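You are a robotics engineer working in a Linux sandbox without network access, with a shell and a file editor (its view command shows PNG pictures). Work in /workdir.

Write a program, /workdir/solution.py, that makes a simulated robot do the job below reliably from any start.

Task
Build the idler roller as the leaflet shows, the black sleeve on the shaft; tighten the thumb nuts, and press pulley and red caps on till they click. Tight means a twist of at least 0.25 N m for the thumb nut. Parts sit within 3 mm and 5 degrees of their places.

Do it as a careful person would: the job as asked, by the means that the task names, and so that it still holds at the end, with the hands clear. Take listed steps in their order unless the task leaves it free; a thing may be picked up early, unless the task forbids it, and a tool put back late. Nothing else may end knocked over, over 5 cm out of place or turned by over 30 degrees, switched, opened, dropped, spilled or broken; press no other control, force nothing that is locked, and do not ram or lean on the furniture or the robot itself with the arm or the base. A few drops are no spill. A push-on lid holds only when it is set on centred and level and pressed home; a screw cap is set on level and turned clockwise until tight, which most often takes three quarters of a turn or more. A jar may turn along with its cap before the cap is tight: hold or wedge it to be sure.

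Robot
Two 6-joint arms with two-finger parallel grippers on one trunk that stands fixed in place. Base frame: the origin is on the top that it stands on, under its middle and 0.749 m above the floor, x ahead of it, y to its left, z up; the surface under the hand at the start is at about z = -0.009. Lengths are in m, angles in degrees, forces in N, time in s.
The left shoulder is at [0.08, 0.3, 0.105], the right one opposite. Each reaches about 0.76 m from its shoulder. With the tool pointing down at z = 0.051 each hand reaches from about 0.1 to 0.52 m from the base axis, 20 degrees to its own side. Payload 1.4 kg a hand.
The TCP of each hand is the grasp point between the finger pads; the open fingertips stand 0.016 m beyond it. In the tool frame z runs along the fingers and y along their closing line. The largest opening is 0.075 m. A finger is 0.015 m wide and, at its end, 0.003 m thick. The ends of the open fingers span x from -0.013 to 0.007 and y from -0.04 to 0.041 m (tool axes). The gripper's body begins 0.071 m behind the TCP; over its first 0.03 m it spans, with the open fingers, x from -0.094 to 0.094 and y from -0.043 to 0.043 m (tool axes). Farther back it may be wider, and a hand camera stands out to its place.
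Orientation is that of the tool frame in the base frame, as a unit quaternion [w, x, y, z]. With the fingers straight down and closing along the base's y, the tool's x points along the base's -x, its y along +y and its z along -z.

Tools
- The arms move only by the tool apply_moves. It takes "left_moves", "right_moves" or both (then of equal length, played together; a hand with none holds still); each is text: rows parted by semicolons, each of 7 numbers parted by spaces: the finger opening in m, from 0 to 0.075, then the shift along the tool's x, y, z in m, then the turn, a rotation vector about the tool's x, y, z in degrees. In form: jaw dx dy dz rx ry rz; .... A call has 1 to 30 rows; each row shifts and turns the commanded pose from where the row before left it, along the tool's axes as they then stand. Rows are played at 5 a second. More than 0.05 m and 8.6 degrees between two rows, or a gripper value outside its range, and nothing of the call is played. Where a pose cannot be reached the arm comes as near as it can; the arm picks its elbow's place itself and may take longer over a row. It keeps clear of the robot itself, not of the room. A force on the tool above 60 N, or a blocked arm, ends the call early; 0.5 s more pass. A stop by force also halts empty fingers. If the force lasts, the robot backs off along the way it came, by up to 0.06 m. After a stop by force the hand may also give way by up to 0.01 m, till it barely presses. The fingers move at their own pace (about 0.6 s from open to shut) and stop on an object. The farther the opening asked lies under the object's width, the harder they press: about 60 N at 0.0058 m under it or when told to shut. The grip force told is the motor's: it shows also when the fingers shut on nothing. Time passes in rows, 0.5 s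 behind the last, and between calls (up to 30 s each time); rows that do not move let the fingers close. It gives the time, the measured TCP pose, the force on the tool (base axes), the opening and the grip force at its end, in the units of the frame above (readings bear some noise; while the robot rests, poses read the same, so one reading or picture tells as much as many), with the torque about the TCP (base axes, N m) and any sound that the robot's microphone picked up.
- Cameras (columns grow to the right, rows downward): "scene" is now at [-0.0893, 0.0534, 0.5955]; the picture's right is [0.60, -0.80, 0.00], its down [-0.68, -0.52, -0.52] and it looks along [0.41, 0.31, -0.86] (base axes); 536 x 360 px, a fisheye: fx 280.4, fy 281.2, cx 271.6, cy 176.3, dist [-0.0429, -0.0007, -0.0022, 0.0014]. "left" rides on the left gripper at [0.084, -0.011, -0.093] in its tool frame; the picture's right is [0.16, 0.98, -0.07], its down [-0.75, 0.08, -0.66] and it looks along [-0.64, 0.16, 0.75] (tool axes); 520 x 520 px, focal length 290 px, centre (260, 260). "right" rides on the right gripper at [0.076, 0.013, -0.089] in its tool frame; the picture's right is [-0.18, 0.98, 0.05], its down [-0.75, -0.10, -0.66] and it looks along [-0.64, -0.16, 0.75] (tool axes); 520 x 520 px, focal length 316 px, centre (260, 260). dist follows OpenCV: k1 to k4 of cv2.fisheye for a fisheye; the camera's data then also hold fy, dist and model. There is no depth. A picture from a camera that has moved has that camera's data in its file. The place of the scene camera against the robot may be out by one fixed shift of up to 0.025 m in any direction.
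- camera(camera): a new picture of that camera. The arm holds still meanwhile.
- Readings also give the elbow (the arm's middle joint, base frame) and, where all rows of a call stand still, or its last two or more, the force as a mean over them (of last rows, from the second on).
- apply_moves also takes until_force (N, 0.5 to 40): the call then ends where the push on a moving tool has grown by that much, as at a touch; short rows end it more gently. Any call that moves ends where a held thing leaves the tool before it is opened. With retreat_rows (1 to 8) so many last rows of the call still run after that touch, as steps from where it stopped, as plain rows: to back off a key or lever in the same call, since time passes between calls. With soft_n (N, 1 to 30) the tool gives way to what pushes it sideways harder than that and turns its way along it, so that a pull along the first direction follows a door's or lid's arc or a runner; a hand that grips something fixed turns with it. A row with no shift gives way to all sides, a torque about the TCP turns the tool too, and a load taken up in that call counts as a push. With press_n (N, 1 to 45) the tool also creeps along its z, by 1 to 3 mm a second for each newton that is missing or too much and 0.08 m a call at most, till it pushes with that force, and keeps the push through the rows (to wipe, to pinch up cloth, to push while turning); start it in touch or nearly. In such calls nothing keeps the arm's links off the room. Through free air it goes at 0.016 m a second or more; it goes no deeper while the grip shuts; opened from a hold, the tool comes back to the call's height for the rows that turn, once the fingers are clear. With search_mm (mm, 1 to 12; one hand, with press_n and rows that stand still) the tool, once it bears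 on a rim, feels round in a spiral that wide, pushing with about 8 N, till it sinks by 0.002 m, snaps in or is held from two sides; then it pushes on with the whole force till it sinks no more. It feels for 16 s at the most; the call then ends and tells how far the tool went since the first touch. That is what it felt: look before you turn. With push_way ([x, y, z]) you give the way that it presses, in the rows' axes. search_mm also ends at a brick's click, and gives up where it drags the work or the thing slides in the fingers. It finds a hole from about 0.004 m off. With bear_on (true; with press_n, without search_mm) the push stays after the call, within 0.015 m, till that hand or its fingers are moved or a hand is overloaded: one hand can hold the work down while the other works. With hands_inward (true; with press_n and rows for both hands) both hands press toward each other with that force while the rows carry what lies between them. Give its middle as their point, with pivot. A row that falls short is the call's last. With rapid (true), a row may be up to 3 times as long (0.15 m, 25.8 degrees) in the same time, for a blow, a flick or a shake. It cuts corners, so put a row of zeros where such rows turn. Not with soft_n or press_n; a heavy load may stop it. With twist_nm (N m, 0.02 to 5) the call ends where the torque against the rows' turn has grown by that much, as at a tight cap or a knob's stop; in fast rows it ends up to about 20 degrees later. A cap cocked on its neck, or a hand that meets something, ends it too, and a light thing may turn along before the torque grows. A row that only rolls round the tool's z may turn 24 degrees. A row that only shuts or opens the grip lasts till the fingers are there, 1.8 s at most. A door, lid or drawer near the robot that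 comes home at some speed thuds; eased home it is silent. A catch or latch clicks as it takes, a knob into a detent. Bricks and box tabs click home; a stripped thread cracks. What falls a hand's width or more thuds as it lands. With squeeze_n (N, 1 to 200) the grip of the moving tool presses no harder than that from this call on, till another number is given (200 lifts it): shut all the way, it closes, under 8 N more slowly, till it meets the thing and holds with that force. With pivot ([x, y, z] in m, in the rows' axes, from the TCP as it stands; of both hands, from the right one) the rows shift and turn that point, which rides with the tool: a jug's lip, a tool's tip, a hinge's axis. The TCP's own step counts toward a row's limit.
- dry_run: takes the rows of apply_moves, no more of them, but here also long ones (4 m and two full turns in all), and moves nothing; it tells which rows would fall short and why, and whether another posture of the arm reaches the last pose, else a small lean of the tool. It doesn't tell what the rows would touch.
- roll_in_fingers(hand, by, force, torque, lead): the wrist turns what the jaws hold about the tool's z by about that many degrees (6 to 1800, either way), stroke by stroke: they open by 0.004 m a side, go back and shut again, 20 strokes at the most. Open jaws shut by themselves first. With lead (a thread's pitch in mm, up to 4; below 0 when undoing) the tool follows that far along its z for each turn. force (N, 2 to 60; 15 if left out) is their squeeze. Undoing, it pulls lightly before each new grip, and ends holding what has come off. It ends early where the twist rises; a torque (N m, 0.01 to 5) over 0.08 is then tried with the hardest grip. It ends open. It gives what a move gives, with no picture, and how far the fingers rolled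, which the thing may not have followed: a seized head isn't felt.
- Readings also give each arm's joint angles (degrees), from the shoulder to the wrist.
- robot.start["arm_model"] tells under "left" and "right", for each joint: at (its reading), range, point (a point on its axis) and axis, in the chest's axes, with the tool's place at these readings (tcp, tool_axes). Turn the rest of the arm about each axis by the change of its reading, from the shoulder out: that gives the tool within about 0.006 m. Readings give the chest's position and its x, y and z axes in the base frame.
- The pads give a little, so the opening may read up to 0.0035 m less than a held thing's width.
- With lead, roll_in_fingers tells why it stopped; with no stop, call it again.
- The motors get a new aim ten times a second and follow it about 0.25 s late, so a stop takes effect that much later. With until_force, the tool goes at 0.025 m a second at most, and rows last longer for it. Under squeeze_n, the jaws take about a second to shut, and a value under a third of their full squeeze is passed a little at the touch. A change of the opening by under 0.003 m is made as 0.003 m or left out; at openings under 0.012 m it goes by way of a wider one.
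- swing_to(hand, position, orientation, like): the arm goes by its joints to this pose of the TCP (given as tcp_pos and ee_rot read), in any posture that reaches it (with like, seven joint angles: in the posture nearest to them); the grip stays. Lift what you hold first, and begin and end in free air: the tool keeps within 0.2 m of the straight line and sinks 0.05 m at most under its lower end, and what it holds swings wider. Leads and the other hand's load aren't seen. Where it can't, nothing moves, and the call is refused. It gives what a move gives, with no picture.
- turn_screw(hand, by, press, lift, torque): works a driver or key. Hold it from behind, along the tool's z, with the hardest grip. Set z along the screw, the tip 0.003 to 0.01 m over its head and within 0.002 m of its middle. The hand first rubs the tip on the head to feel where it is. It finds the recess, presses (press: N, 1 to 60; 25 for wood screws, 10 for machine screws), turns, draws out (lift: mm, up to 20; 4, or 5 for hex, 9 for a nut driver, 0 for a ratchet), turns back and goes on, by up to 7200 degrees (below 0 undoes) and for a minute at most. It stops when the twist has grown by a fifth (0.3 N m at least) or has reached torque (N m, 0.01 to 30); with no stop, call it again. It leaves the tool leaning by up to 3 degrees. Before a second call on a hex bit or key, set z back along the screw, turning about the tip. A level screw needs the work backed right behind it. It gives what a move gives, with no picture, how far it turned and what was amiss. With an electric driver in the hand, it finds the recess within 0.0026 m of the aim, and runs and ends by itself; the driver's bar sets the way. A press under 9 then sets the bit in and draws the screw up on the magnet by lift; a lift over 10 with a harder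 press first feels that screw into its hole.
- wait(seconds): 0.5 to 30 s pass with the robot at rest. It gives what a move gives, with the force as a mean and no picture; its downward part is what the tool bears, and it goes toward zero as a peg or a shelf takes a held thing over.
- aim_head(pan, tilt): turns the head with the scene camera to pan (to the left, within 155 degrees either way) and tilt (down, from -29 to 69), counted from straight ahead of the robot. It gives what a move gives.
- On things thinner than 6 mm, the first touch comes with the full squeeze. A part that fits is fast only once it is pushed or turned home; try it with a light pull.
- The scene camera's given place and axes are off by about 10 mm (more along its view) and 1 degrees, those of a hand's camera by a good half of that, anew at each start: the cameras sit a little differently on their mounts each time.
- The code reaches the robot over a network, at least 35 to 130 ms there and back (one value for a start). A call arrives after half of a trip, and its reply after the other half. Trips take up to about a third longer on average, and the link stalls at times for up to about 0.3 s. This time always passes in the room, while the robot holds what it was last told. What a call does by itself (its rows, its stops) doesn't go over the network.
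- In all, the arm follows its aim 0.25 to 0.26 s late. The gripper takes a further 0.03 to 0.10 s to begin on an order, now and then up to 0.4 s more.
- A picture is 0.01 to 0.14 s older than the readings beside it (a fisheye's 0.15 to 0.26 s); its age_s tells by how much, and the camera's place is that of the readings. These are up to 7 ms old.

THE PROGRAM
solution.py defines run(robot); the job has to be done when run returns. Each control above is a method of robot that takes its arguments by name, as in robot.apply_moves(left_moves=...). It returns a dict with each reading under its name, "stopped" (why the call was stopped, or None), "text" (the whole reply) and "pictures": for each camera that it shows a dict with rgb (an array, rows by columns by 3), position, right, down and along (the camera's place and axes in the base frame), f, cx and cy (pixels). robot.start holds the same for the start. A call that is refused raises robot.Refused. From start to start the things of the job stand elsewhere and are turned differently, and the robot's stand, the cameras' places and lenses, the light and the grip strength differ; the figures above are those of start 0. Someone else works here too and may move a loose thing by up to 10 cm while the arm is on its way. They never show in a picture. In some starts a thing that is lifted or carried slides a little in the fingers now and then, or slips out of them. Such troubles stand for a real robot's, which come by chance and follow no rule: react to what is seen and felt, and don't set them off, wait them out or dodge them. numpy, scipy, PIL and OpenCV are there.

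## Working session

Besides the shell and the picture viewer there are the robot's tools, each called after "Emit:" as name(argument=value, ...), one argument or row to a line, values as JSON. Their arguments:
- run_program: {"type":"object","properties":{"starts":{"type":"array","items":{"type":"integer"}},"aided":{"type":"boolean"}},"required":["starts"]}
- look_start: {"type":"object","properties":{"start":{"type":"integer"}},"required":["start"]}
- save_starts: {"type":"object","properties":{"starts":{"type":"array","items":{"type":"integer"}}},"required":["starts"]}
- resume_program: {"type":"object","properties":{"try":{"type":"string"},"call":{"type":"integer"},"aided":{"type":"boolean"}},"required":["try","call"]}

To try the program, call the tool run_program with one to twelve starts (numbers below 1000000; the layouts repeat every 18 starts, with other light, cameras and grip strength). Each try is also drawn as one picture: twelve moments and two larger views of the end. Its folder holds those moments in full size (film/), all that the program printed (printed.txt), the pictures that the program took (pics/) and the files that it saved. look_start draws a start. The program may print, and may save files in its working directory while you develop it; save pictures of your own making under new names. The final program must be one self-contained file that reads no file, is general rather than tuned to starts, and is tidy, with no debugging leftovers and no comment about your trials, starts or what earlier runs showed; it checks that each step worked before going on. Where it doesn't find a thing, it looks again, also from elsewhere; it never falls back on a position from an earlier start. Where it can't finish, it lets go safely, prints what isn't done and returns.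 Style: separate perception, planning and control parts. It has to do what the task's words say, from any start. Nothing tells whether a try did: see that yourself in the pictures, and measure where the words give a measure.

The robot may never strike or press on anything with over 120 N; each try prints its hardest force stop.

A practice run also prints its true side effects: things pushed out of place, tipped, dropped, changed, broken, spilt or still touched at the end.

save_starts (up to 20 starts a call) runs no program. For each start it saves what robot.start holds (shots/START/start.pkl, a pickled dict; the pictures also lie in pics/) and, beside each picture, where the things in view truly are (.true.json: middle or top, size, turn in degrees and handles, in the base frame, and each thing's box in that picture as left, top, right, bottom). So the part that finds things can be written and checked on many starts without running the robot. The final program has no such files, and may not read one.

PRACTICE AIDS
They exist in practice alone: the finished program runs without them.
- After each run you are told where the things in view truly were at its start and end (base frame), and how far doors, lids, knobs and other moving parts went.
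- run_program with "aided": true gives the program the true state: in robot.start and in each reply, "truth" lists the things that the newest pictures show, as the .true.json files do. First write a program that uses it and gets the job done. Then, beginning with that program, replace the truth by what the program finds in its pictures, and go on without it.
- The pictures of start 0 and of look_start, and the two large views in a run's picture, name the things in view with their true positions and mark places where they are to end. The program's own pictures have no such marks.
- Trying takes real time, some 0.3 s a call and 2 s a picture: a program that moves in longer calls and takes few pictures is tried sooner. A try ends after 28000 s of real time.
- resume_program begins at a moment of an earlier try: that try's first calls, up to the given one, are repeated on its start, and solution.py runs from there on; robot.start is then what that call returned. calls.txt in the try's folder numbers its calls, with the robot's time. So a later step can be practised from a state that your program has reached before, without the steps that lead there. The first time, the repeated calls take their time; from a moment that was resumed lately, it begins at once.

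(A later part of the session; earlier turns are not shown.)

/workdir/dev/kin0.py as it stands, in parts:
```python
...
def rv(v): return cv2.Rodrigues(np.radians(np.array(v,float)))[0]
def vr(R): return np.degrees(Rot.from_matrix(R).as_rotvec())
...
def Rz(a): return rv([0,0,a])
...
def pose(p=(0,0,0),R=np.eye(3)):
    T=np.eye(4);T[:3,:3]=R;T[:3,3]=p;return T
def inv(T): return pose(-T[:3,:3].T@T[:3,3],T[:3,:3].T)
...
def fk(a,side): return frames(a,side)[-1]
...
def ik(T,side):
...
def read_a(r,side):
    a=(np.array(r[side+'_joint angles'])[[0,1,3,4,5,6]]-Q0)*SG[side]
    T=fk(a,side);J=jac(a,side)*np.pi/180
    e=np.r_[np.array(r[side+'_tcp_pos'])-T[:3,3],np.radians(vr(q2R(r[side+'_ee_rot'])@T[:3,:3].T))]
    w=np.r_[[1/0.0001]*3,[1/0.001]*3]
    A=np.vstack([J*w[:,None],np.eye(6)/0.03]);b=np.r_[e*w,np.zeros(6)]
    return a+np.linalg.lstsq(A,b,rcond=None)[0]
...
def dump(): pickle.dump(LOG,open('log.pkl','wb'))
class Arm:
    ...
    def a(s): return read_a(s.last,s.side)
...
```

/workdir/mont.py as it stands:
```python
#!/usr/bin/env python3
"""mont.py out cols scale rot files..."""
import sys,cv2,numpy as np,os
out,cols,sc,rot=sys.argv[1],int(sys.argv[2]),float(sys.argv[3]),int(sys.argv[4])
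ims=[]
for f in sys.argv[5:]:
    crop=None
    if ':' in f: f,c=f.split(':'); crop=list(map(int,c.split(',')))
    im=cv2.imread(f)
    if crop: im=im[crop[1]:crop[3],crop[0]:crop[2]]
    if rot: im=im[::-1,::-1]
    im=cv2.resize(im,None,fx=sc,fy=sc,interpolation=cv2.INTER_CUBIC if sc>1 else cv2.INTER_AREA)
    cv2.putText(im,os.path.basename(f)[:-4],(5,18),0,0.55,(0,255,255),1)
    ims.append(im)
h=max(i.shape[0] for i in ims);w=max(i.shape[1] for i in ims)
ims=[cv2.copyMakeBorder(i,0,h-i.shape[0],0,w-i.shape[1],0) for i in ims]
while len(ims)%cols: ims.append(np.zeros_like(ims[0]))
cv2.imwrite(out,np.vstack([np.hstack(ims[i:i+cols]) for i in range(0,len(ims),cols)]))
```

```bash
cd /workdir
cat > dev/ld.py <<'E'
exec(open('/workdir/dev/kin0.py').read())
np.set_printoptions(precision=3,suppress=True,linewidth=200)
def load(run): return pickle.load(open(f'/workdir/runs/{run}/log.pkl','rb'))
def camT(p): 
    R=np.array([p['right'],p['down'],p['along']]).T;u,_,v=np.linalg.svd(R);return pose(p['position'],u@v)
def proj(p,X,T=None):
    T=camT(p) if T is None else T
    Y=(np.atleast_2d(X)-T[:3,3])@T[:3,:3];return Y[:,:2]/Y[:,2:]*p['f']+[p['cx']-.5,p['cy']-.5]
def grid(ims,cols,out='/workdir/v/a.png'):
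    h=max(i.shape[0] for i in ims);w=max(i.shape[1] for i in ims)
    ims=[cv2.copyMakeBorder(np.ascontiguousarray(i),0,h-i.shape[0],0,w-i.shape[1],0) for i in ims]
    while len(ims)%cols: ims.append(np.zeros_like(ims[0]))
    cv2.imwrite(out,np.vstack([np.hstack(ims[i:i+cols]) for i in range(0,len(ims),cols)])[:,:,::-1])
def crop(im,c,r,sc):
    M=np.array([[sc,0,(r-c[0])*sc],[0,sc,(r-c[1])*sc]],float)
    return cv2.warpAffine(im,M,(int(2*r*sc),int(2*r*sc)),flags=cv2.INTER_CUBIC)
E
python3 - <<'E'
exec(open('/workdir/dev/ld.py').read())
L=load('007_start8')
ims=[]
for i,e in enumerate(L):
    if e['kind']=='pic' and e['tag'] in('belt pulley','bearing shell','bearing cap','thumb nut','nipple cap'):
        c=[t for t in L[0]['r']['truth'] if t['name']==e['tag']][0]['centre']
        ims.append(crop(e['pic']['rgb'],proj(e['pic'],c)[0],*((95,1.6) if e['tag']=='bearing cap' else (61,2.5)))[::-1,::-1])
grid(ims,5)
E
```

```text
(no output)
```

View /workdir/v/a.png

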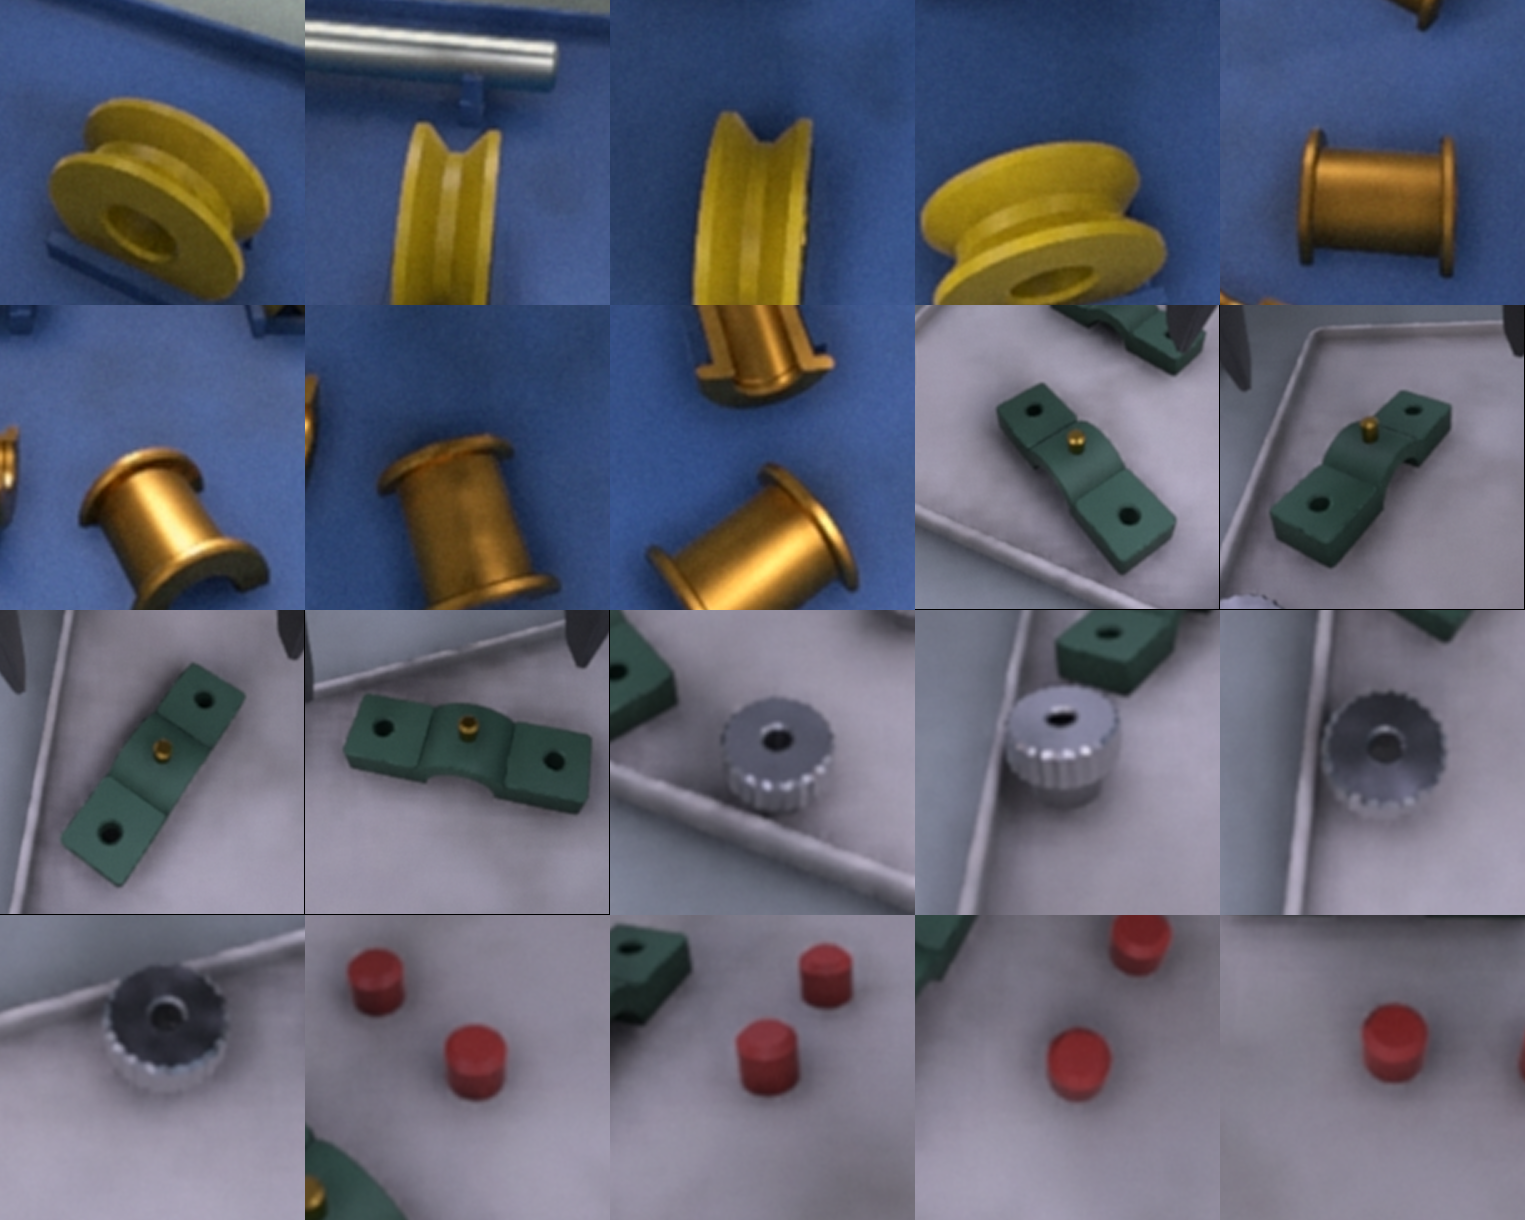

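```bash
cd /workdir; cat > dev/eng0.py <<'E'
MM=1e-3
def unit(v):
    v=np.asarray(v,float); return v/np.maximum(np.linalg.norm(v,axis=-1,keepdims=True),1e-12)
def xf(T,P): return np.asarray(P)@T[:3,:3].T+T[:3,3]
def arc(cx,cy,r,a0,a1,n=16):
    a=np.radians(np.linspace(a0,a1,n+1)); return list(zip(cx+r*np.cos(a),cy+r*np.sin(a)))
class Outline:
    RES=5.0
    def __init__(s,poly):
        poly=np.array(poly,float); s.lo=poly.min(0)-3; size=np.ceil((poly.max(0)+3-s.lo)*s.RES).astype(int)
        m=np.zeros(size[::-1],np.uint8); cv2.fillPoly(m,[np.round((poly-s.lo)*s.RES*16).astype(np.int32)],1,shift=4)
        s.d=(cv2.distanceTransform(1-m,cv2.DIST_L2,3)-cv2.distanceTransform(m,cv2.DIST_L2,3)+m)/s.RES; s.hi=size-1
    def __call__(s,a,b):
        i=(a-s.lo[0])*s.RES;j=(b-s.lo[1])*s.RES
        ic=np.clip(i,0,s.hi[0]);jc=np.clip(j,0,s.hi[1])
        return s.d[(jc+.5).astype(int),(ic+.5).astype(int)]+np.hypot(i-ic,j-jc)/s.RES
class Solid:
    def set_edges(s,E,T,gap):
        A,B,N1,N2=(np.array([e[k] for e in E],float) for k in range(4))
        n=np.maximum(1,np.round(np.linalg.norm(B-A,axis=1)/gap+0.013)).astype(int)
        i=np.repeat(np.arange(len(n)),n); t=np.concatenate([(np.arange(k)+.5)/k for k in n])[:,None]
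        R=T[:3,:3]
        s.P=xf(T,A[i]+(B-A)[i]*t); s.D=unit(B-A)[i]@R.T; s.N1=unit(N1)[i]@R.T; s.N2=unit(N2)[i]@R.T
        s.len=(np.linalg.norm(B-A,axis=1)/n)[i]
        s.Ti=inv(T); V=xf(T,np.vstack([A,B])); s.lo=V.min(0); s.hi=V.max(0)
def side_normals(poly):
    d=unit(np.roll(poly,-1,0)-poly); n=np.c_[d[:,1],-d[:,0]]
    return n*np.sign(np.sum(poly[:,0]*np.roll(poly[:,1],-1)-poly[:,1]*np.roll(poly[:,0],-1)))
class Prism(Solid):
    def __init__(s,poly,z0,z1,T=np.eye(4),gap=2.0):
        poly=np.array(poly,float);n=side_normals(poly);E=[]
        for i,(a,b) in enumerate(zip(poly,np.roll(poly,-1,0))):
            E+=[([*a,z0],[*b,z0],[*n[i],0],[0,0,-1]),([*a,z1],[*b,z1],[*n[i],0],[0,0,1]),([*a,z0],[*a,z1],[*n[i],0],[*n[i-1],0])]
        s.set_edges(E,T,gap);s.o=Outline(poly);s.z0=z0;s.z1=z1
    def dist(s,P):
        Q=xf(s.Ti,P);return np.maximum(s.o(Q[...,0],Q[...,1]),np.maximum(s.z0-Q[...,2],Q[...,2]-s.z1))
class Lathe(Solid):
    def __init__(s,poly,T=np.eye(4),half=False,gap=1.5,segs=40):
        poly=np.array(poly,float);n=side_normals(poly);E=[]
        ang=np.linspace(0,2*np.pi,segs+1)[:segs//2+1 if half else None];h=np.pi/segs
        at=lambda p,a:[p[0]*np.cos(a),p[0]*np.sin(a),p[1]]
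        for i,(a,b) in enumerate(zip(poly,np.roll(poly,-1,0))):
            if a[0]>0: E+=[(at(a,t),at(a,t+2*h),at(n[i],t+h),at(n[i-1],t+h)) for t in ang[:-1]]
            if a[0]+b[0]>0 and abs(n[i,0])>0.05: E+=[(at(a,t),at(b,t),at(n[i],t-h),at(n[i],t+h)) for t in (ang[1:-1] if half else ang[:-1])]
            if half: E+=[(at(a,t),at(b,t),at(n[i],t),[0,-1,0]) for t in (0,np.pi)]
        s.set_edges(E,T,gap);s.half=half
        s.o=Outline(np.where(poly==0,[-2,0],poly))
    def dist(s,P):
        Q=xf(s.Ti,P);d=s.o(np.hypot(Q[...,0],Q[...,1]),Q[...,2])
        return np.maximum(d,-Q[...,1]) if s.half else d
from scipy.spatial import ConvexHull
class Hull(Solid):
    def __init__(s,V,gap=2.0):
        V=np.array(V,float);H=ConvexHull(V);E=[]
        for f,(tri,nb) in enumerate(zip(H.simplices,H.neighbors)):
            for k in range(3):
                if nb[k]>f: E.append((V[tri[k-1]],V[tri[k-2]],H.equations[f,:3],H.equations[nb[k],:3]))
        s.set_edges(E,np.eye(4),gap);s.eq=H.equations
    def dist(s,P): return (P@s.eq[:,:3].T+s.eq[:,3]).max(-1)
class Shape:
    def __init__(s,*solids):
        s.solids=solids
        for k in ('P','D','N1','N2','len'): setattr(s,k,np.concatenate([getattr(x,k) for x in solids]))
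        s.sid=np.concatenate([np.full(len(x.P),i) for i,x in enumerate(solids)])
        s.sharp=(s.N1*s.N2).sum(1)<0.85
    def hides(s,eye,P,depth=0.25):
        hid=np.zeros(len(P),bool);d=eye-P;d=np.where(np.abs(d)<1e-9,1e-9,d)
        for x in s.solids:
            a=(x.lo-P)/d;b=(x.hi-P)/d
            t0=np.maximum(np.minimum(a,b).max(1),0);t1=np.minimum(np.maximum(a,b).min(1),1)
            i=np.flatnonzero((t1>t0+1e-3)&~hid)
            if len(i):
                t=t0[i,None]+(t1-t0)[i,None]*np.linspace(0.01,0.99,28)
                hid[i]=x.dist(P[i,None]+t[...,None]*d[i,None]).min(1)<-depth
        return hid
    def contour(s,eye):
        v=eye-s.P;f1=(v*s.N1).sum(1)>0;f2=(v*s.N2).sum(1)>0
        i=np.flatnonzero((f1!=f2)|(s.sharp&f1));i=i[~s.hides(eye,s.P[i])]
        return i,(f1!=f2)[i]
ALONG_X=pose(R=np.array([[0,0,1],[1,0,0],[0,1,0.]]))
def rect(a0,a1,b0,b1): return [(a0,b0),(a1,b0),(a1,b1),(a0,b1)]
class Pic:
    def __init__(s,p):
        s.rgb=p['rgb'];s.f=p['f'];s.c=np.array([p['cx']-.5,p['cy']-.5])
        y=cv2.cvtColor(s.rgb,cv2.COLOR_RGB2YCrCb).astype(np.float32)*np.float32([1,1.5,1.5])
        s.feat=cv2.GaussianBlur(y,(0,0),0.6)
    def px(s,Y): return Y[...,:2]/np.maximum(Y[...,2:],1e-3)*s.f+s.c
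    def inside(s,u,m=4): return ((u>m)&(u<np.array(s.rgb.shape[1::-1])-1-m)).all(-1)
    def edges(s,u,n,L):
        k=np.arange(-L-1.5,L+1.6,0.5);t=np.c_[-n[:,1],n[:,0]];pr=0
        for o in (-1.5,0,1.5):
            g=((u+o*t)[:,None]+k[None,:,None]*n[:,None]).astype(np.float32)
            pr=pr+cv2.remap(s.feat,g[...,0],g[...,1],cv2.INTER_CUBIC,borderMode=cv2.BORDER_REPLICATE)/3
        m=np.linalg.norm(pr[:,2:]-pr[:,:-2],axis=2)
        a,b,c=m[:,:-2],m[:,1:-1],m[:,2:]
        pk=(b>a)&(b>=c)
        off=k[2:-2]+0.25*(a-c)/np.minimum(a-2*b+c,-1e-6)*pk
        return off,b*pk
def visible(pic,shape,T,sc,occ=()):
    """T: shape->camera (metres); returns idx, is silhouette"""
    i,sil=shape.contour(inv(T)[:3,3]/(sc*MM))
    Y=xf(T,shape.P[i]*sc*MM);keep=(Y[:,2]>0.03)&pic.inside(pic.px(Y))
    for sh,To,so in occ:
        Ti=inv(To);keep&=~sh.hides(Ti[:3,3]/(so*MM),xf(Ti,Y)/(so*MM),-1.0)
    return i[keep],sil[keep]
def geom(pic,shape,i,T,sc):
    X=shape.P[i]*sc*MM@T[:3,:3].T;Y=X+T[:3,3];u=pic.px(Y)
    t=unit(pic.px(Y+shape.D[i]@T[:3,:3].T*1e-4)-u);n=np.c_[t[:,1],-t[:,0]]
    g=np.c_[n,-(n*Y[:,:2]).sum(1)/Y[:,2]]*pic.f/Y[:,2:]
    return u,n,g,X
def assign(r,m,sig,m0=4.0):
    w=m*m/(m*m+m0*m0)*np.sqrt(np.minimum(m,40)/10)*np.exp(-0.5*(r/sig)**2);W=w.sum(1)
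    return (w*r).sum(1)/(W+1e-9),W/(W+0.08)
def fit(pic,shape,T,sc,occ=(),sigs=(6,4,2.5,1.5,1,0.7),prior=(0.02,0.15),mask=None):
    T=T.copy();T0=T.copy();Wp=np.diag(np.repeat(1/np.array(prior)**2,3))
    for sig in sigs:
        i,sil=visible(pic,shape,T,sc,occ)
        u0,n0,_,_=geom(pic,shape,i,T,sc)
        if mask is not None:
            k=~mask[u0[:,1].astype(int),u0[:,0].astype(int)];i=i[k];u0=u0[k];n0=n0[k];sil=sil[k]
        if len(i)<10: return None
        off,m=pic.edges(u0,n0,np.ceil(sig*2.5+1))
        for it in range(4):
            u,n,g,X=geom(pic,shape,i,T,sc)
            r,w=assign(off-((u-u0)*n0).sum(1)[:,None],m,sig)
            J=np.c_[g,np.cross(X,g)];w=w*np.minimum(shape.len[i],1.5)/1.5
            H=J.T@(J*w[:,None])/sig**2/4;e=np.r_[T0[:3,3]-T[:3,3],np.radians(vr(T0[:3,:3]@T[:3,:3].T))]
            d=np.linalg.solve(H+Wp,J.T@(w*r)/sig**2/4+Wp@e)
            T=pose(T[:3,3]+d[:3],rv(np.degrees(d[3:]))@T[:3,:3])
    return dict(T=T,i=i,r=r,w=w,J=J,g=g,u=u,n=n,H=H,sil=sil,q=w.sum()/(np.minimum(shape.len[i],1.5)/1.5).sum())
def shift_search(pic,shape,T,sc,R=50,occ=(),rolls=(0,),zooms=(1,)):
    gx=cv2.Sobel(cv2.GaussianBlur(pic.feat,(0,0),1.3),cv2.CV_32F,1,0)/8;gy=cv2.Sobel(cv2.GaussianBlur(pic.feat,(0,0),1.3),cv2.CV_32F,0,1)/8
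    xx=(gx*gx).sum(2);yy=(gy*gy).sum(2);xy=(gx*gy).sum(2);nrm=xx+yy+9
    C=np.pad((xx-yy)/nrm,R);S=np.pad(2*xy/nrm,R);best=(-1,T)
    for ro in rolls:
      for z in zooms:
        T1=pose(T[:3,3]*z,rv(unit(T[:3,3])*ro)@T[:3,:3])
        i,sil=visible(pic,shape,T1,sc,occ);u,n,_,_=geom(pic,shape,i,T1,sc);acc=np.zeros((2*R+1,2*R+1),np.float32)
        for (x,y),(a,b),l in zip(np.round(u).astype(int),n,shape.len[i]):
            acc+=l*((a*a-b*b)*C[y:y+2*R+1,x:x+2*R+1]+2*a*b*S[y:y+2*R+1,x:x+2*R+1])
        acc/=shape.len[i].sum()+1e-9
        y,x=np.unravel_index(acc.argmax(),acc.shape)
        if acc.max()>best[0]:
            c=u.mean(0)-pic.c;a=unit([*c,pic.f]);b=unit([c[0]+x-R,c[1]+y-R,pic.f])
            T1[:3,3]+=np.array([x-R,y-R,0])*T1[2,3]/pic.f
            best=(acc.max(),T1)
    return best[1]
def draw(pic,res,sc=1,im=None):
    im=cv2.resize(pic.rgb,None,fx=sc,fy=sc,interpolation=cv2.INTER_CUBIC) if im is None else im
    for u,w in zip(res['u'],res['w']/res['w'].max()):
        cv2.circle(im,tuple(np.round(((u+.5)*sc-.5)).astype(int)),0 if sc<2 else 1,(0,255,0) if w>.3 else (255,0,0),-1)
    return im
def shape_step(build,par,free,items,damp=1.0):
    """items: (pic,res,sc); one Gauss-Newton step on shape params with poses marginalised"""
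    sh=build(par);dP=[]
    for k in free:
        s2=build({**par,k:par[k]+1e-4});dP.append((s2.P-sh.P)/1e-4 if s2.P.shape==sh.P.shape else sh.P*0)
    H=np.eye(len(free))*damp;b=np.zeros(len(free))
    for pic,res,sc in items:
        Js=np.array([((d[res['i']]*sc*MM@res['T'][:3,:3].T)*res['g']).sum(1) for d in dP]).T
        J=res['J'];w=res['w'][:,None];K=np.linalg.solve(J.T@(J*w)+np.diag(np.repeat([1e4,50],3)),J.T@(Js*w))
        Jr=Js-J@K;H+=Js.T@(Jr*w);b+=Jr.T@(res['w']*res['r'])
    d=np.linalg.solve(H,b)
    return {**par,**{k:par[k]+x for k,x in zip(free,d)}},np.sqrt(np.diag(np.linalg.inv(H)))
E
cat > dev/fitbed.py <<'E'
exec(open('/workdir/dev/ld.py').read());exec(open('/workdir/dev/eng0.py').read())
def bed(p):
    S=[Prism(rect(-p['L'],p['L'],-p['W'],p['W']),0,p['t'],gap=4)]
    prof=[(-p['w'],p['t']),(p['w'],p['t']),(p['w'],p['h'])]+[(a,b+(p['dz'] if 0<k<16 else 0)) for k,(a,b) in enumerate(arc(0,p['h'],p['r'],0,-180))]+[(-p['w'],p['h'])]
    for x in (-p['x1'],p['x2']):
        S.append(Prism(prof,x-p['b'],x+p['b'],ALONG_X,gap=2.5))
        for y in (-p['sy'],p['sy']):
            S.append(Lathe([(0,p['h']),(p['sr'],p['h']),(p['sr'],p['sh']),(0,p['sh'])],pose([x,y,0]),segs=24))
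    return Shape(*S)
par=dict(L=100,W=48,t=8,w=39,h=34,r=12,dz=0,x1=57,x2=57,b=12,sy=28,sr=3,sh=60)
if __name__=='__main__':
    data=[]
    for st in (8,3,13):
        L=load(f'007_start{st}');tb=L[0]['r']['truth'][0];sc=tb['size'][0]/0.2
        Tb=pose([*tb['centre'][:2],tb['foot_top_z'][0]],Rz(tb['yaw']))
        for k,e in enumerate(L):
            if e['kind']=='pic' and e['tag']=='bed':
                data.append(dict(st=st,k=k,pic=Pic(e['pic']),sc=sc,T=inv(camT(e['pic']))@Tb))
    data=data[::2]
    sh=bed(par)
    for d in data:
        d['T']=shift_search(d['pic'],sh,d['T'],d['sc'],rolls=(-3,0,3))
        d['res']=fit(d['pic'],sh,d['T'],d['sc']);d['T']=d['res']['T']
    for it,sig in enumerate([3,3,2,2,2,1.5,1.5,1.5,1,1,1,1,1]):
        for d in data: d['res']=fit(d['pic'],sh,d['T'],d['sc'],sigs=(sig*2,sig));d['T']=d['res']['T']
        par,sd=shape_step(bed,par,[k for k in par if k!='L'],[(d['pic'],d['res'],d['sc']) for d in data]);sh=bed(par)
        if it%3==0: print({k:round(float(v),2) for k,v in par.items()},np.mean([d['res']['q'] for d in data]))
    print(np.round([d['res']['q'] for d in data],2))
    grid([draw(d['pic'],d['res'],1.5)[::-1,::-1] for d in data[1::12]],2)
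E
time python3 dev/fitbed.py
```

```text
{'L': 100.0, 'W': 48.0, 't': 6.48, 'w': 38.97, 'h': 32.86, 'r': 11.41, 'dz': -0.03, 'x1': 56.88, 'x2': 56.74, 'b': 11.84, 'sy': 28.08, 'sr': 2.17, 'sh': 57.04} 0.9112429077582007
{'L': 100.0, 'W': 47.93, 't': 5.66, 'w': 38.98, 'h': 31.86, 'r': 11.33, 'dz': 0.02, 'x1': 56.99, 'x2': 56.66, 'b': 11.84, 'sy': 28.12, 'sr': 1.71, 'sh': 55.23} 0.8980635464634039
{'L': 100.0, 'W': 47.87, 't': 6.52, 'w': 38.99, 'h': 32.59, 'r': 11.35, 'dz': 0.06, 'x1': 57.03, 'x2': 56.73, 'b': 11.87, 'sy': 28.12, 'sr': 1.77, 'sh': 56.33} 0.8847755062990984
{'L': 100.0, 'W': 47.86, 't': 6.78, 'w': 38.98, 'h': 32.84, 'r': 11.35, 'dz': 0.07, 'x1': 57.01, 'x2': 56.72, 'b': 11.87, 'sy': 28.11, 'sr': 1.86, 'sh': 56.99} 0.8599241965803669
{'L': 100.0, 'W': 47.87, 't': 6.81, 'w': 38.99, 'h': 32.87, 'r': 11.36, 'dz': 0.09, 'x1': 57.0, 'x2': 56.71, 'b': 11.87, 'sy': 28.12, 'sr': 1.95, 'sh': 57.07} 0.8605925552618023
[0.88 0.88 0.89 0.58 0.88 0.88 0.91 0.88 0.89 0.88 0.86 0.87 0.82 0.87 0.87 0.86 0.85 0.86 0.82 0.84 0.84 0.83 0.85 0.83 0.89 0.89 0.89 0.89 0.86 0.89 0.89 0.88 0.93 0.9  0.91 0.88 0.91 0.91 0.87
 0.9  0.86 0.86 0.78 0.84 0.8  0.83 0.82 0.83]
real	0m16.609s
user	0m16.373s
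sys	0m0.370s
```

View /workdir/v/a.png

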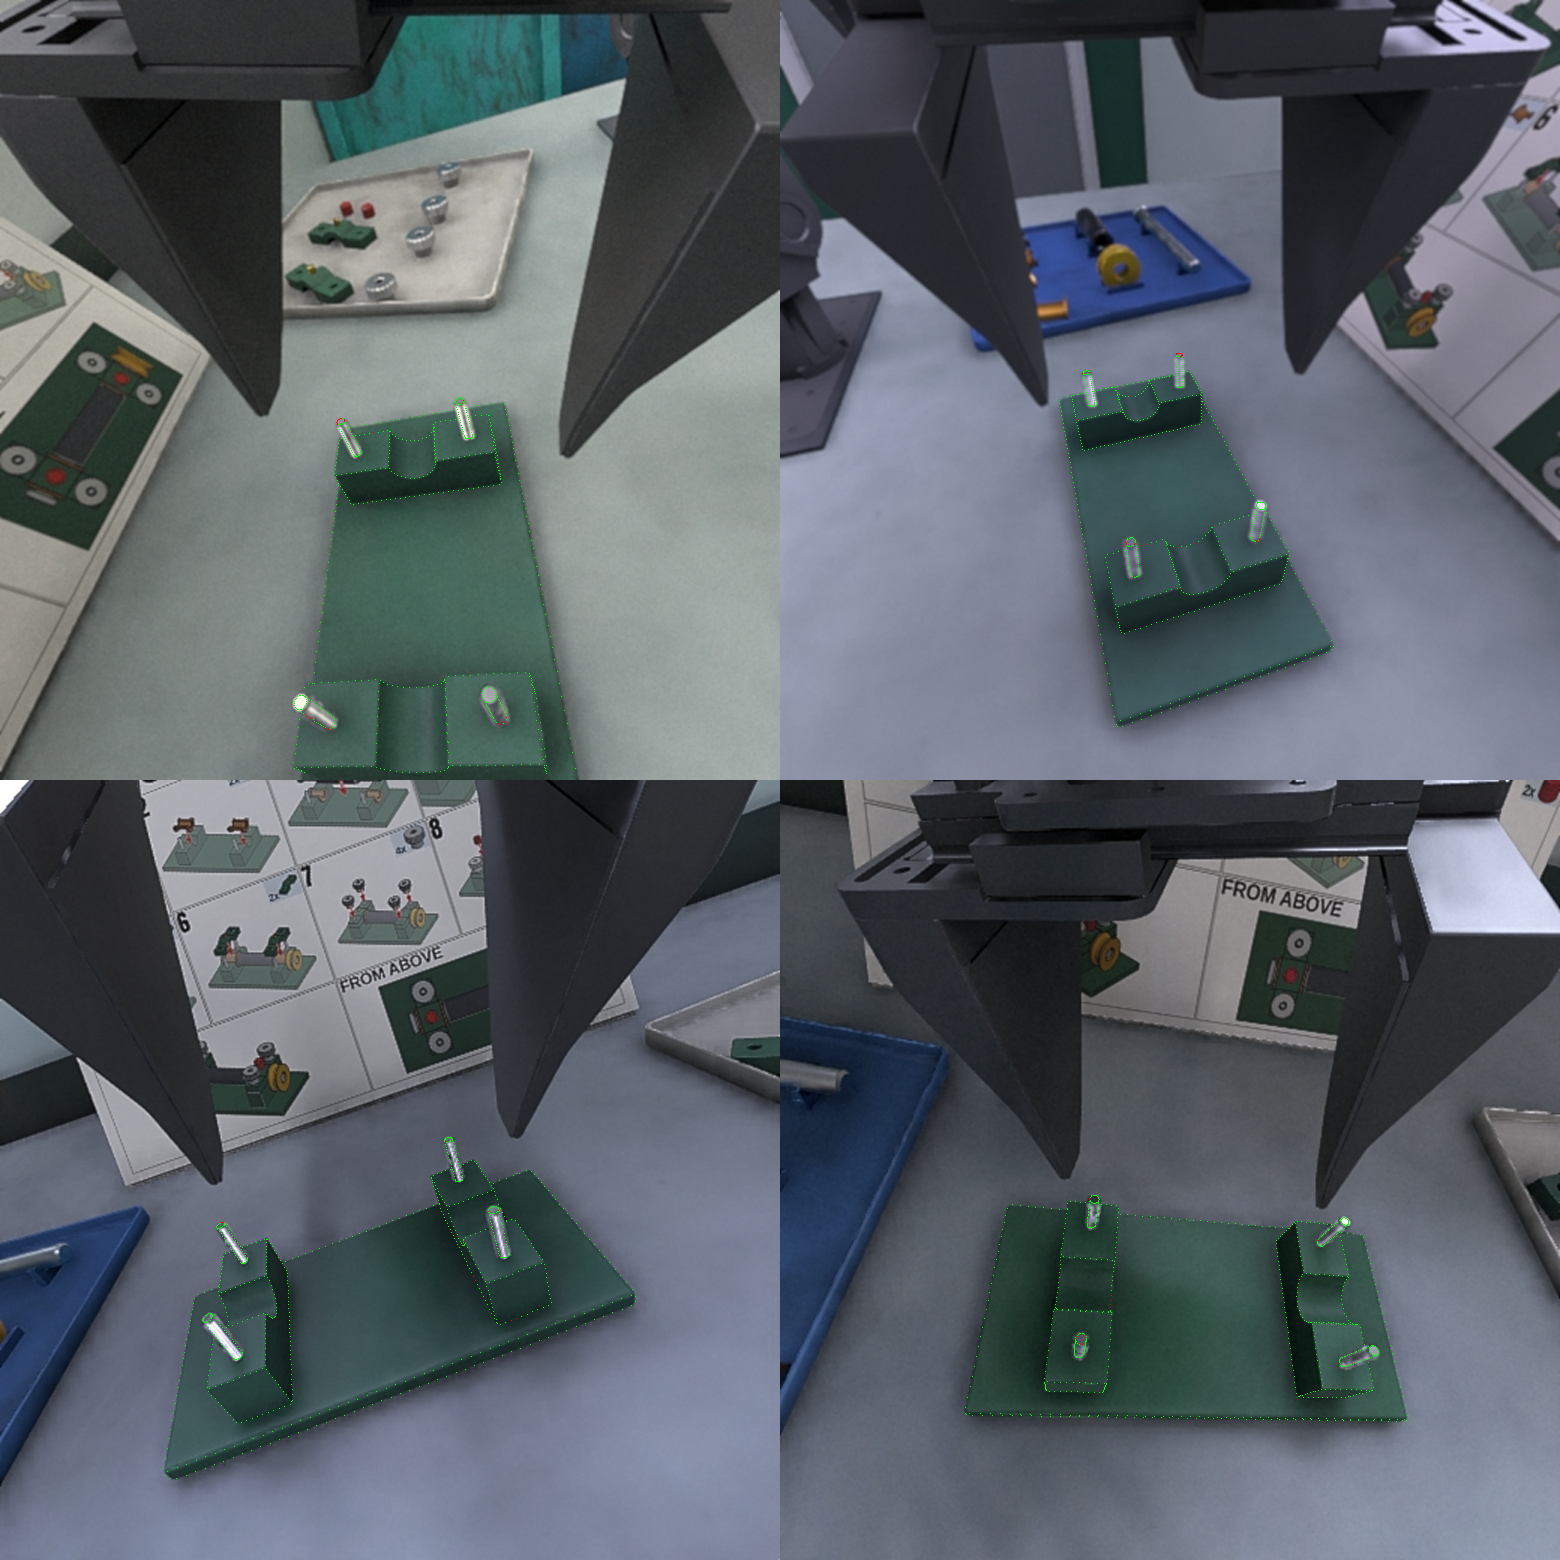

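```bash
cd /workdir; cat > dev/fitbed2.py <<'E'
exec(open('/workdir/dev/ld.py').read());exec(open('/workdir/dev/eng0.py').read())
def bed(p):
    S=[Prism(rect(-p['L'],p['L'],-p['W'],p['W']),p['z0'],p['z1'],gap=4)]
    prof=[(-p['w'],p['t']),(p['w'],p['t']),(p['w'],p['h'])]+arc(0,p['h'],p['r'],0,-180)+[(-p['w'],p['h'])]
    for x in (-p['x1'],p['x1']):
        S.append(Prism(prof,x-p['b'],x+p['b'],ALONG_X,gap=2.5))
        for y in (-p['sy'],p['sy']):
            S.append(Lathe([(0,p['h']),(p['sr'],p['h']),(p['sr'],p['sh']),(0,p['sh'])],pose([x,y,0]),segs=24))
    return Shape(*S)
par=dict(L=100,W=48,z0=1,z1=7.7,t=8,w=39,h=34,r=11.3,x1=57,b=12,sy=28,sr=2.4,sh=59.5)
data=[]
for run in ('007_start8','007_start3','007_start13','006_start4'):
    L=load(run);tb=L[0]['r']['truth'][0];sc=tb['size'][0]/0.2
    Tb=pose([*tb['centre'][:2],tb['foot_top_z'][0]],Rz(tb['yaw']))
    for k,e in enumerate(L):
        if e['kind']=='pic' and e['tag'][:3]=='bed' and (run[:3]=='007' or e['side']=='right'):
            s=e['side'];a=read_a(e['r'],s)
            data.append(dict(run=run,side=s,tag=e['tag'],k=k,pic=Pic(e['pic']),sc=sc,T=inv(camT(e['pic']))@Tb,Tb=Tb,a=a,cmd=ik(e['cmd'],s),cam=camT(e['pic'])))
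sh=bed(par)
for d in data:
    d['T']=shift_search(d['pic'],sh,d['T'],d['sc'],rolls=(-3,0,3),zooms=(.95,1.03))
    d['res']=fit(d['pic'],sh,d['T'],d['sc']);d['T']=d['res']['T']
for it,sig in enumerate([1.5,1,1,1,.7,.7]):
    for d in data: d['res']=fit(d['pic'],sh,d['T'],d['sc'],sigs=(sig*2,sig));d['T']=d['res']['T']
    par,sd=shape_step(bed,par,['L','W','z0','z1','t','w','r','b','sy','sh'],[(d['pic'],d['res'],d['sc']) for d in data]);sh=bed(par)
print({k:round(float(v),2) for k,v in par.items()})
for d in data: d['q']=d['res']['q'];d['H']=d['res']['H'];del d['pic'],d['res']
print(np.round([d['q'] for d in data],2))
pickle.dump(data,open('/workdir/dev/bedfits.pkl','wb'))
E
time python3 dev/fitbed2.py
cat > dev/kinerr.py <<'E'
exec(open('/workdir/dev/ld.py').read())
from scipy.optimize import least_squares
np.set_printoptions(precision=2,suppress=True,linewidth=200,floatmode='fixed',sign=' ')
data=pickle.load(open('/workdir/dev/bedfits.pkl','rb'))
for run in ('007_start8','007_start3','007_start13'):
  for side in ('left','right'):
    D=[d for d in data if d['run']==run and d['side']==side and d['q']>0.7]
    Ms=[inv(fk(d['a'],side))@d['cam'] for d in D];M=pose(np.mean([m[:3,3] for m in Ms],0),Rot.from_matrix([m[:3,:3] for m in Ms]).mean().as_matrix())
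    def dq(x):
        Mc=pose(M[:3,3]+x[:3]*1e-3,rv(x[3:6])@M[:3,:3]);out=[]
        for d in D:
            Tb=d['Tb']@pose(x[6:9]*1e-3,rv(x[9:12]));T=d['T'].copy();T[:3,3]*=1+x[12]/100
            out.append(ik(Tb@inv(T)@inv(Mc),side)-ik(d['cam']@inv(M),side))
        return np.array(out)
    def res(x):
        q=dq(x);return np.r_[((q-q.mean(0))/0.25).ravel(),x[:3]/4,x[3:6]/.5,x[6:9]/.4,x[9:11]/.05,x[11]/.3,x[12]/.2]
    x=least_squares(res,np.zeros(13)).x;q=dq(x)
    print(run,side,'x',x,'\n   off',q.mean(0),'sd',q.std(0))
    if run=='007_start8' and side=='left':
        for d,e in zip(D,q): print(np.round(d['a']).astype(int),d['cmd']-d['a'],e-q.mean(0))
E
python3 dev/kinerr.py
```

```text
{'L': 100.65, 'W': 48.21, 'z0': 0.68, 'z1': 7.28, 't': 8.32, 'w': 39.31, 'h': 34.0, 'r': 11.42, 'x1': 57.0, 'b': 11.92, 'sy': 28.36, 'sr': 2.4, 'sh': 58.07}
[0.83 0.85 0.85 0.85 0.87 0.84 0.86 0.85 0.85 0.87 0.85 0.88 0.88 0.84 0.86 0.86 0.87 0.86 0.88 0.87 0.88 0.82 0.84 0.83 0.86 0.87 0.87 0.88 0.86 0.87 0.86 0.85 0.82 0.83 0.83 0.81 0.83 0.85 0.81
 0.8  0.85 0.85 0.84 0.86 0.83 0.84 0.84 0.81 0.83 0.82 0.83 0.82 0.81 0.82 0.82 0.77 0.82 0.82 0.82 0.81 0.82 0.81 0.8  0.82 0.82 0.83 0.79 0.81 0.81 0.82 0.79 0.82 0.78 0.81 0.81 0.81 0.81 0.8
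 0.81 0.79 0.81 0.81 0.8  0.78 0.78 0.76 0.78 0.82 0.8  0.81 0.82 0.81 0.8  0.86 0.86 0.87 0.87 0.87 0.88 0.88 0.87 0.85 0.86 0.88 0.86 0.88 0.87 0.86 0.83 0.88 0.86 0.86 0.88 0.87 0.88 0.86 0.87
 0.85 0.87 0.87 0.87 0.87 0.87 0.87 0.91 0.89 0.88 0.89 0.89 0.88 0.86 0.87 0.88 0.88 0.89 0.86 0.83 0.88 0.87 0.88 0.85 0.83 0.85 0.82 0.84 0.84 0.83 0.85 0.86 0.86 0.86 0.86 0.87 0.85 0.86 0.81
 0.83 0.83 0.78 0.75 0.79 0.8  0.78 0.76 0.8  0.79 0.79 0.79 0.78 0.77 0.77 0.78 0.78 0.8  0.79 0.76 0.8  0.79 0.78 0.77 0.78 0.79 0.77 0.76 0.77 0.76 0.84 0.83 0.85 0.83 0.85 0.84 0.82 0.83 0.83
 0.86 0.85 0.81 0.85 0.86 0.86]
007_start8 left x [-11.50  -0.45   0.96  -0.09  -0.52   0.06   1.85   2.61   0.13  -0.18   0.05  -1.18  -0.15] 
   off [-1.90 -1.18  2.03 -3.29  1.96  2.22] sd [ 0.23  0.26  0.34  0.38  0.18  0.31]
[-45  25 -10  -5  -9 -83] [-0.28  0.51 -0.44  0.35 -0.52 -0.79] [ 0.46  0.38 -0.01 -0.34 -0.26  0.09]
[-69  11   5 -14  24 -50] [-0.38 -1.05  0.89 -0.43  1.08  1.05] [-0.57  0.93 -0.23  0.56  0.35  1.10]
[-50  -1  15 -27   1 -53] [ 0.48 -0.84  1.22 -1.13 -0.74 -1.06] [-0.35  0.01 -0.12  0.21  0.11  0.13]
[-46  -9  32 -49  -4 -44] [ 0.45 -0.80  1.15 -1.32 -0.44  0.83] [-0.07  0.12 -0.56  0.68 -0.05 -0.50]
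[-62  22  -6 -11  20 -21] [-0.08  0.81 -0.87  0.30  0.71  0.44] [-0.08  0.51  0.24 -0.30 -0.02  0.57]
[-46  32 -18  -7   0 -23] [ 0.30  1.14 -0.85  0.35 -0.69 -1.01] [-0.04 -0.08  0.83 -1.00  0.15  0.39]
[-37  11  -5 -11  -8 -23] [ 0.52  0.08  0.09 -0.27 -0.69  0.60] [-0.03 -0.35  0.35 -0.26 -0.08 -0.12]
[-50 -11  25 -37  10   2] [-0.39 -0.38  1.05 -1.00  0.84  0.89] [-0.42  0.23 -0.60  0.73  0.35  0.14]
[-38   9   9 -30  -5   2] [ 0.55  0.88 -0.98  0.33 -0.68 -0.98] [ 0.07 -0.21  0.13 -0.11 -0.07 -0.21]
[-43   9  10 -28   4  17] [-0.33 -1.15 -0.91  0.46  0.70  0.86] [ 0.13 -0.03  0.10 -0.06 -0.04 -0.10]
[-40  27 -16  -7   2  25] [ 0.37  1.50 -1.82  0.74 -0.74  0.74] [-0.17 -0.45  0.95 -0.98  0.29  0.19]
[-35   8   8 -25  -3  31] [ 0.48 -0.67  0.54 -0.77 -0.57  0.92] [ 0.02 -0.07 -0.12  0.06 -0.01 -0.26]
[-41 -13  27 -37   5  46] [-0.46 -0.62  1.20 -1.11  0.80  0.88] [-0.00 -0.06 -0.59  0.67  0.01 -0.17]
[-23   4  16 -29 -15  46] [ 0.36  0.56 -1.16  0.74 -1.03 -0.91] [ 0.18 -0.47 -0.02 -0.05  0.02 -0.17]
[-39  -4  26 -39   9  67] [-0.71 -0.86  0.82 -0.52  0.99  1.01] [ 0.40  0.01 -0.38  0.32 -0.30 -0.47]
[-27  -3  26 -38  -6  70] [ 0.30  0.77  0.01  0.77 -0.78  1.04] [ 0.48  0.11 -0.64  0.39 -0.41 -0.73]
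[-41   9   7 -26   3  21] [-0.45  0.84 -1.30  0.68  0.69 -0.99] [ 0.17  0.03 -0.06  0.01 -0.04  0.10]
[-41   9   7 -26   5  20] [-0.24  0.07 -0.68 -0.89  0.58 -1.22] [ 0.17 -0.03  0.03  0.01 -0.04  0.05]
[-42   9   7 -26   6  20] [-0.20  1.18  0.39  0.37  0.51  0.09] [ 0.18 -0.03 -0.06  0.03 -0.08  0.02]
[-42  10   7 -23   4  22] [ 0.32  1.03  0.68  0.60 -0.54  0.84] [-0.13 -0.10  0.04 -0.09  0.06 -0.05]
[-42  10   7 -25   4  22] [ 0.54  0.67 -0.18 -1.08  0.69  0.37] [-0.12 -0.14  0.12 -0.04 -0.10 -0.06]
[-41  10   7 -23   5  16] [ 0.25 -1.08 -0.43  0.68  0.73 -0.87] [-0.09 -0.07  0.04  0.01 -0.19  0.06]
[-41  11   7 -26   5  23] [ 0.21  1.11  0.58 -0.78  0.69  1.11] [-0.02 -0.14  0.11 -0.08 -0.16 -0.17]
[-41  11   6 -24   5  19] [ 0.03 -0.92 -1.12  0.65  0.44 -0.77] [-0.13 -0.02  0.04 -0.03 -0.07  0.13]
[-41  11   7 -27   5  20] [-0.46 -1.02  0.88 -0.70 -0.39  1.11] [ 0.12 -0.08  0.16 -0.10  0.20 -0.11]
[-42  11   5 -25   4  24] [-0.40  0.17 -1.44  1.21 -0.53  0.89] [ 0.17  0.04  0.07 -0.09  0.13 -0.02]
[-42  11   5 -25   4  24] [-0.29  0.57 -0.89 -0.74 -0.68  0.96] [ 0.17  0.06 -0.04  0.03  0.21 -0.06]
[-42  11   5 -24   2  17] [ 0.51 -1.77 -0.18  0.58 -0.46 -0.97] [-0.24  0.05  0.02 -0.03  0.18  0.15]
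[-42  11   5 -24   3  18] [ 0.03 -0.39  0.88  0.15  0.61  0.61] [ 0.02  0.04 -0.03  0.03 -0.07  0.05]
[-42  11   5 -23   3  20] [ 0.16  0.53  1.02  0.58 -0.36  0.90] [-0.14 -0.05  0.07 -0.12  0.03 -0.00]
[-42  11   5 -25   5  17] [ 0.52  0.61 -0.89 -0.73  0.90 -0.90] [-0.13 -0.15  0.17 -0.06 -0.11 -0.01]
007_start8 right x [ 4.48  2.34 -3.33 -0.10  0.16 -0.06 -0.67  0.30  0.26 -0.04 -0.04 -0.46 -0.00] 
   off [ 0.27  0.28 -0.05  0.94 -1.00 -3.56] sd [ 0.16  0.28  0.44  0.33  0.16  0.16]
007_start3 left x [-1.71 -0.69  5.17  0.20  0.39  0.03  0.68  0.44  0.03 -0.04  0.01  0.28  0.03] 
   off [-0.01 -0.39  0.85 -0.33  0.71  4.45] sd [ 0.23  0.22  0.22  0.21  0.20  0.19]
007_start3 right x [ 3.34  1.14  4.80 -0.24  0.23 -0.03 -0.89  0.73  0.29 -0.05 -0.04  0.34  0.19] 
   off [-0.04  0.15  0.58 -0.25  0.82  1.83] sd [ 0.15  0.28  0.43  0.32  0.14  0.18]
007_start13 left x [  3.83  -1.43 -11.00   1.00   0.14   0.03   0.15   0.05  -0.12  -0.00  -0.02   0.31  -0.16] 
   off [-0.50 -0.15  0.75 -0.51  0.63 -2.50] sd [ 0.18  0.09  0.13  0.13  0.18  0.13]
007_start13 right x [-10.67  -2.42  -3.68  -0.06  -0.46   0.05   0.22  -0.21  -0.09   0.00   0.03  -0.39  -0.07] 
   off [-0.42  1.03  0.05  1.36 -0.69 -1.48] sd [ 0.20  0.25  0.40  0.29  0.18  0.14]
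real	0m55.532s
user	0m53.617s
sys	0m1.410s
```

```bash
cd /workdir
python3 - <<'E'
exec(open('/workdir/dev/ld.py').read())
L=load('006_start4')
P=[e for e in L if e['kind']=='pic' and e['tag']=='fingers']
print([e['r'][e['side']+'_gripper_width'] for e in P])
ims=[]
for e in (P[4],P[1],P[9],P[8]):
    im=(255*np.clip(cv2.GaussianBlur(e['pic']['rgb'],(0,0),0.7)/150,0,1)**0.7).astype(np.uint8)[130:]
    im=cv2.resize(im,None,fx=2,fy=2,interpolation=cv2.INTER_CUBIC)
    ims.append(im)
grid(ims[:2],1,'v/a.png');grid(ims[2:],1,'v/b.png')
for e in (P[4],P[9]):
    s=e['side'];print(inv(fk(read_a(e['r'],s),s))@camT(e['pic']),e['pic']['f'])
E
```

```text
[0.0499, 0.0251, 0.0099, 0.0, 0.075, 0.0499, 0.0251, 0.0099, 0.0, 0.075]
[[ 0.179 -0.697 -0.695  0.081]
 [ 0.982  0.171  0.082 -0.013]
 [ 0.062 -0.697  0.715 -0.093]
 [ 0.     0.     0.     1.   ]] 290.7
[[-0.203 -0.793 -0.574  0.079]
 [ 0.979 -0.154 -0.133  0.012]
 [ 0.017 -0.589  0.808 -0.089]
 [ 0.     0.     0.     1.   ]] 282.1
```

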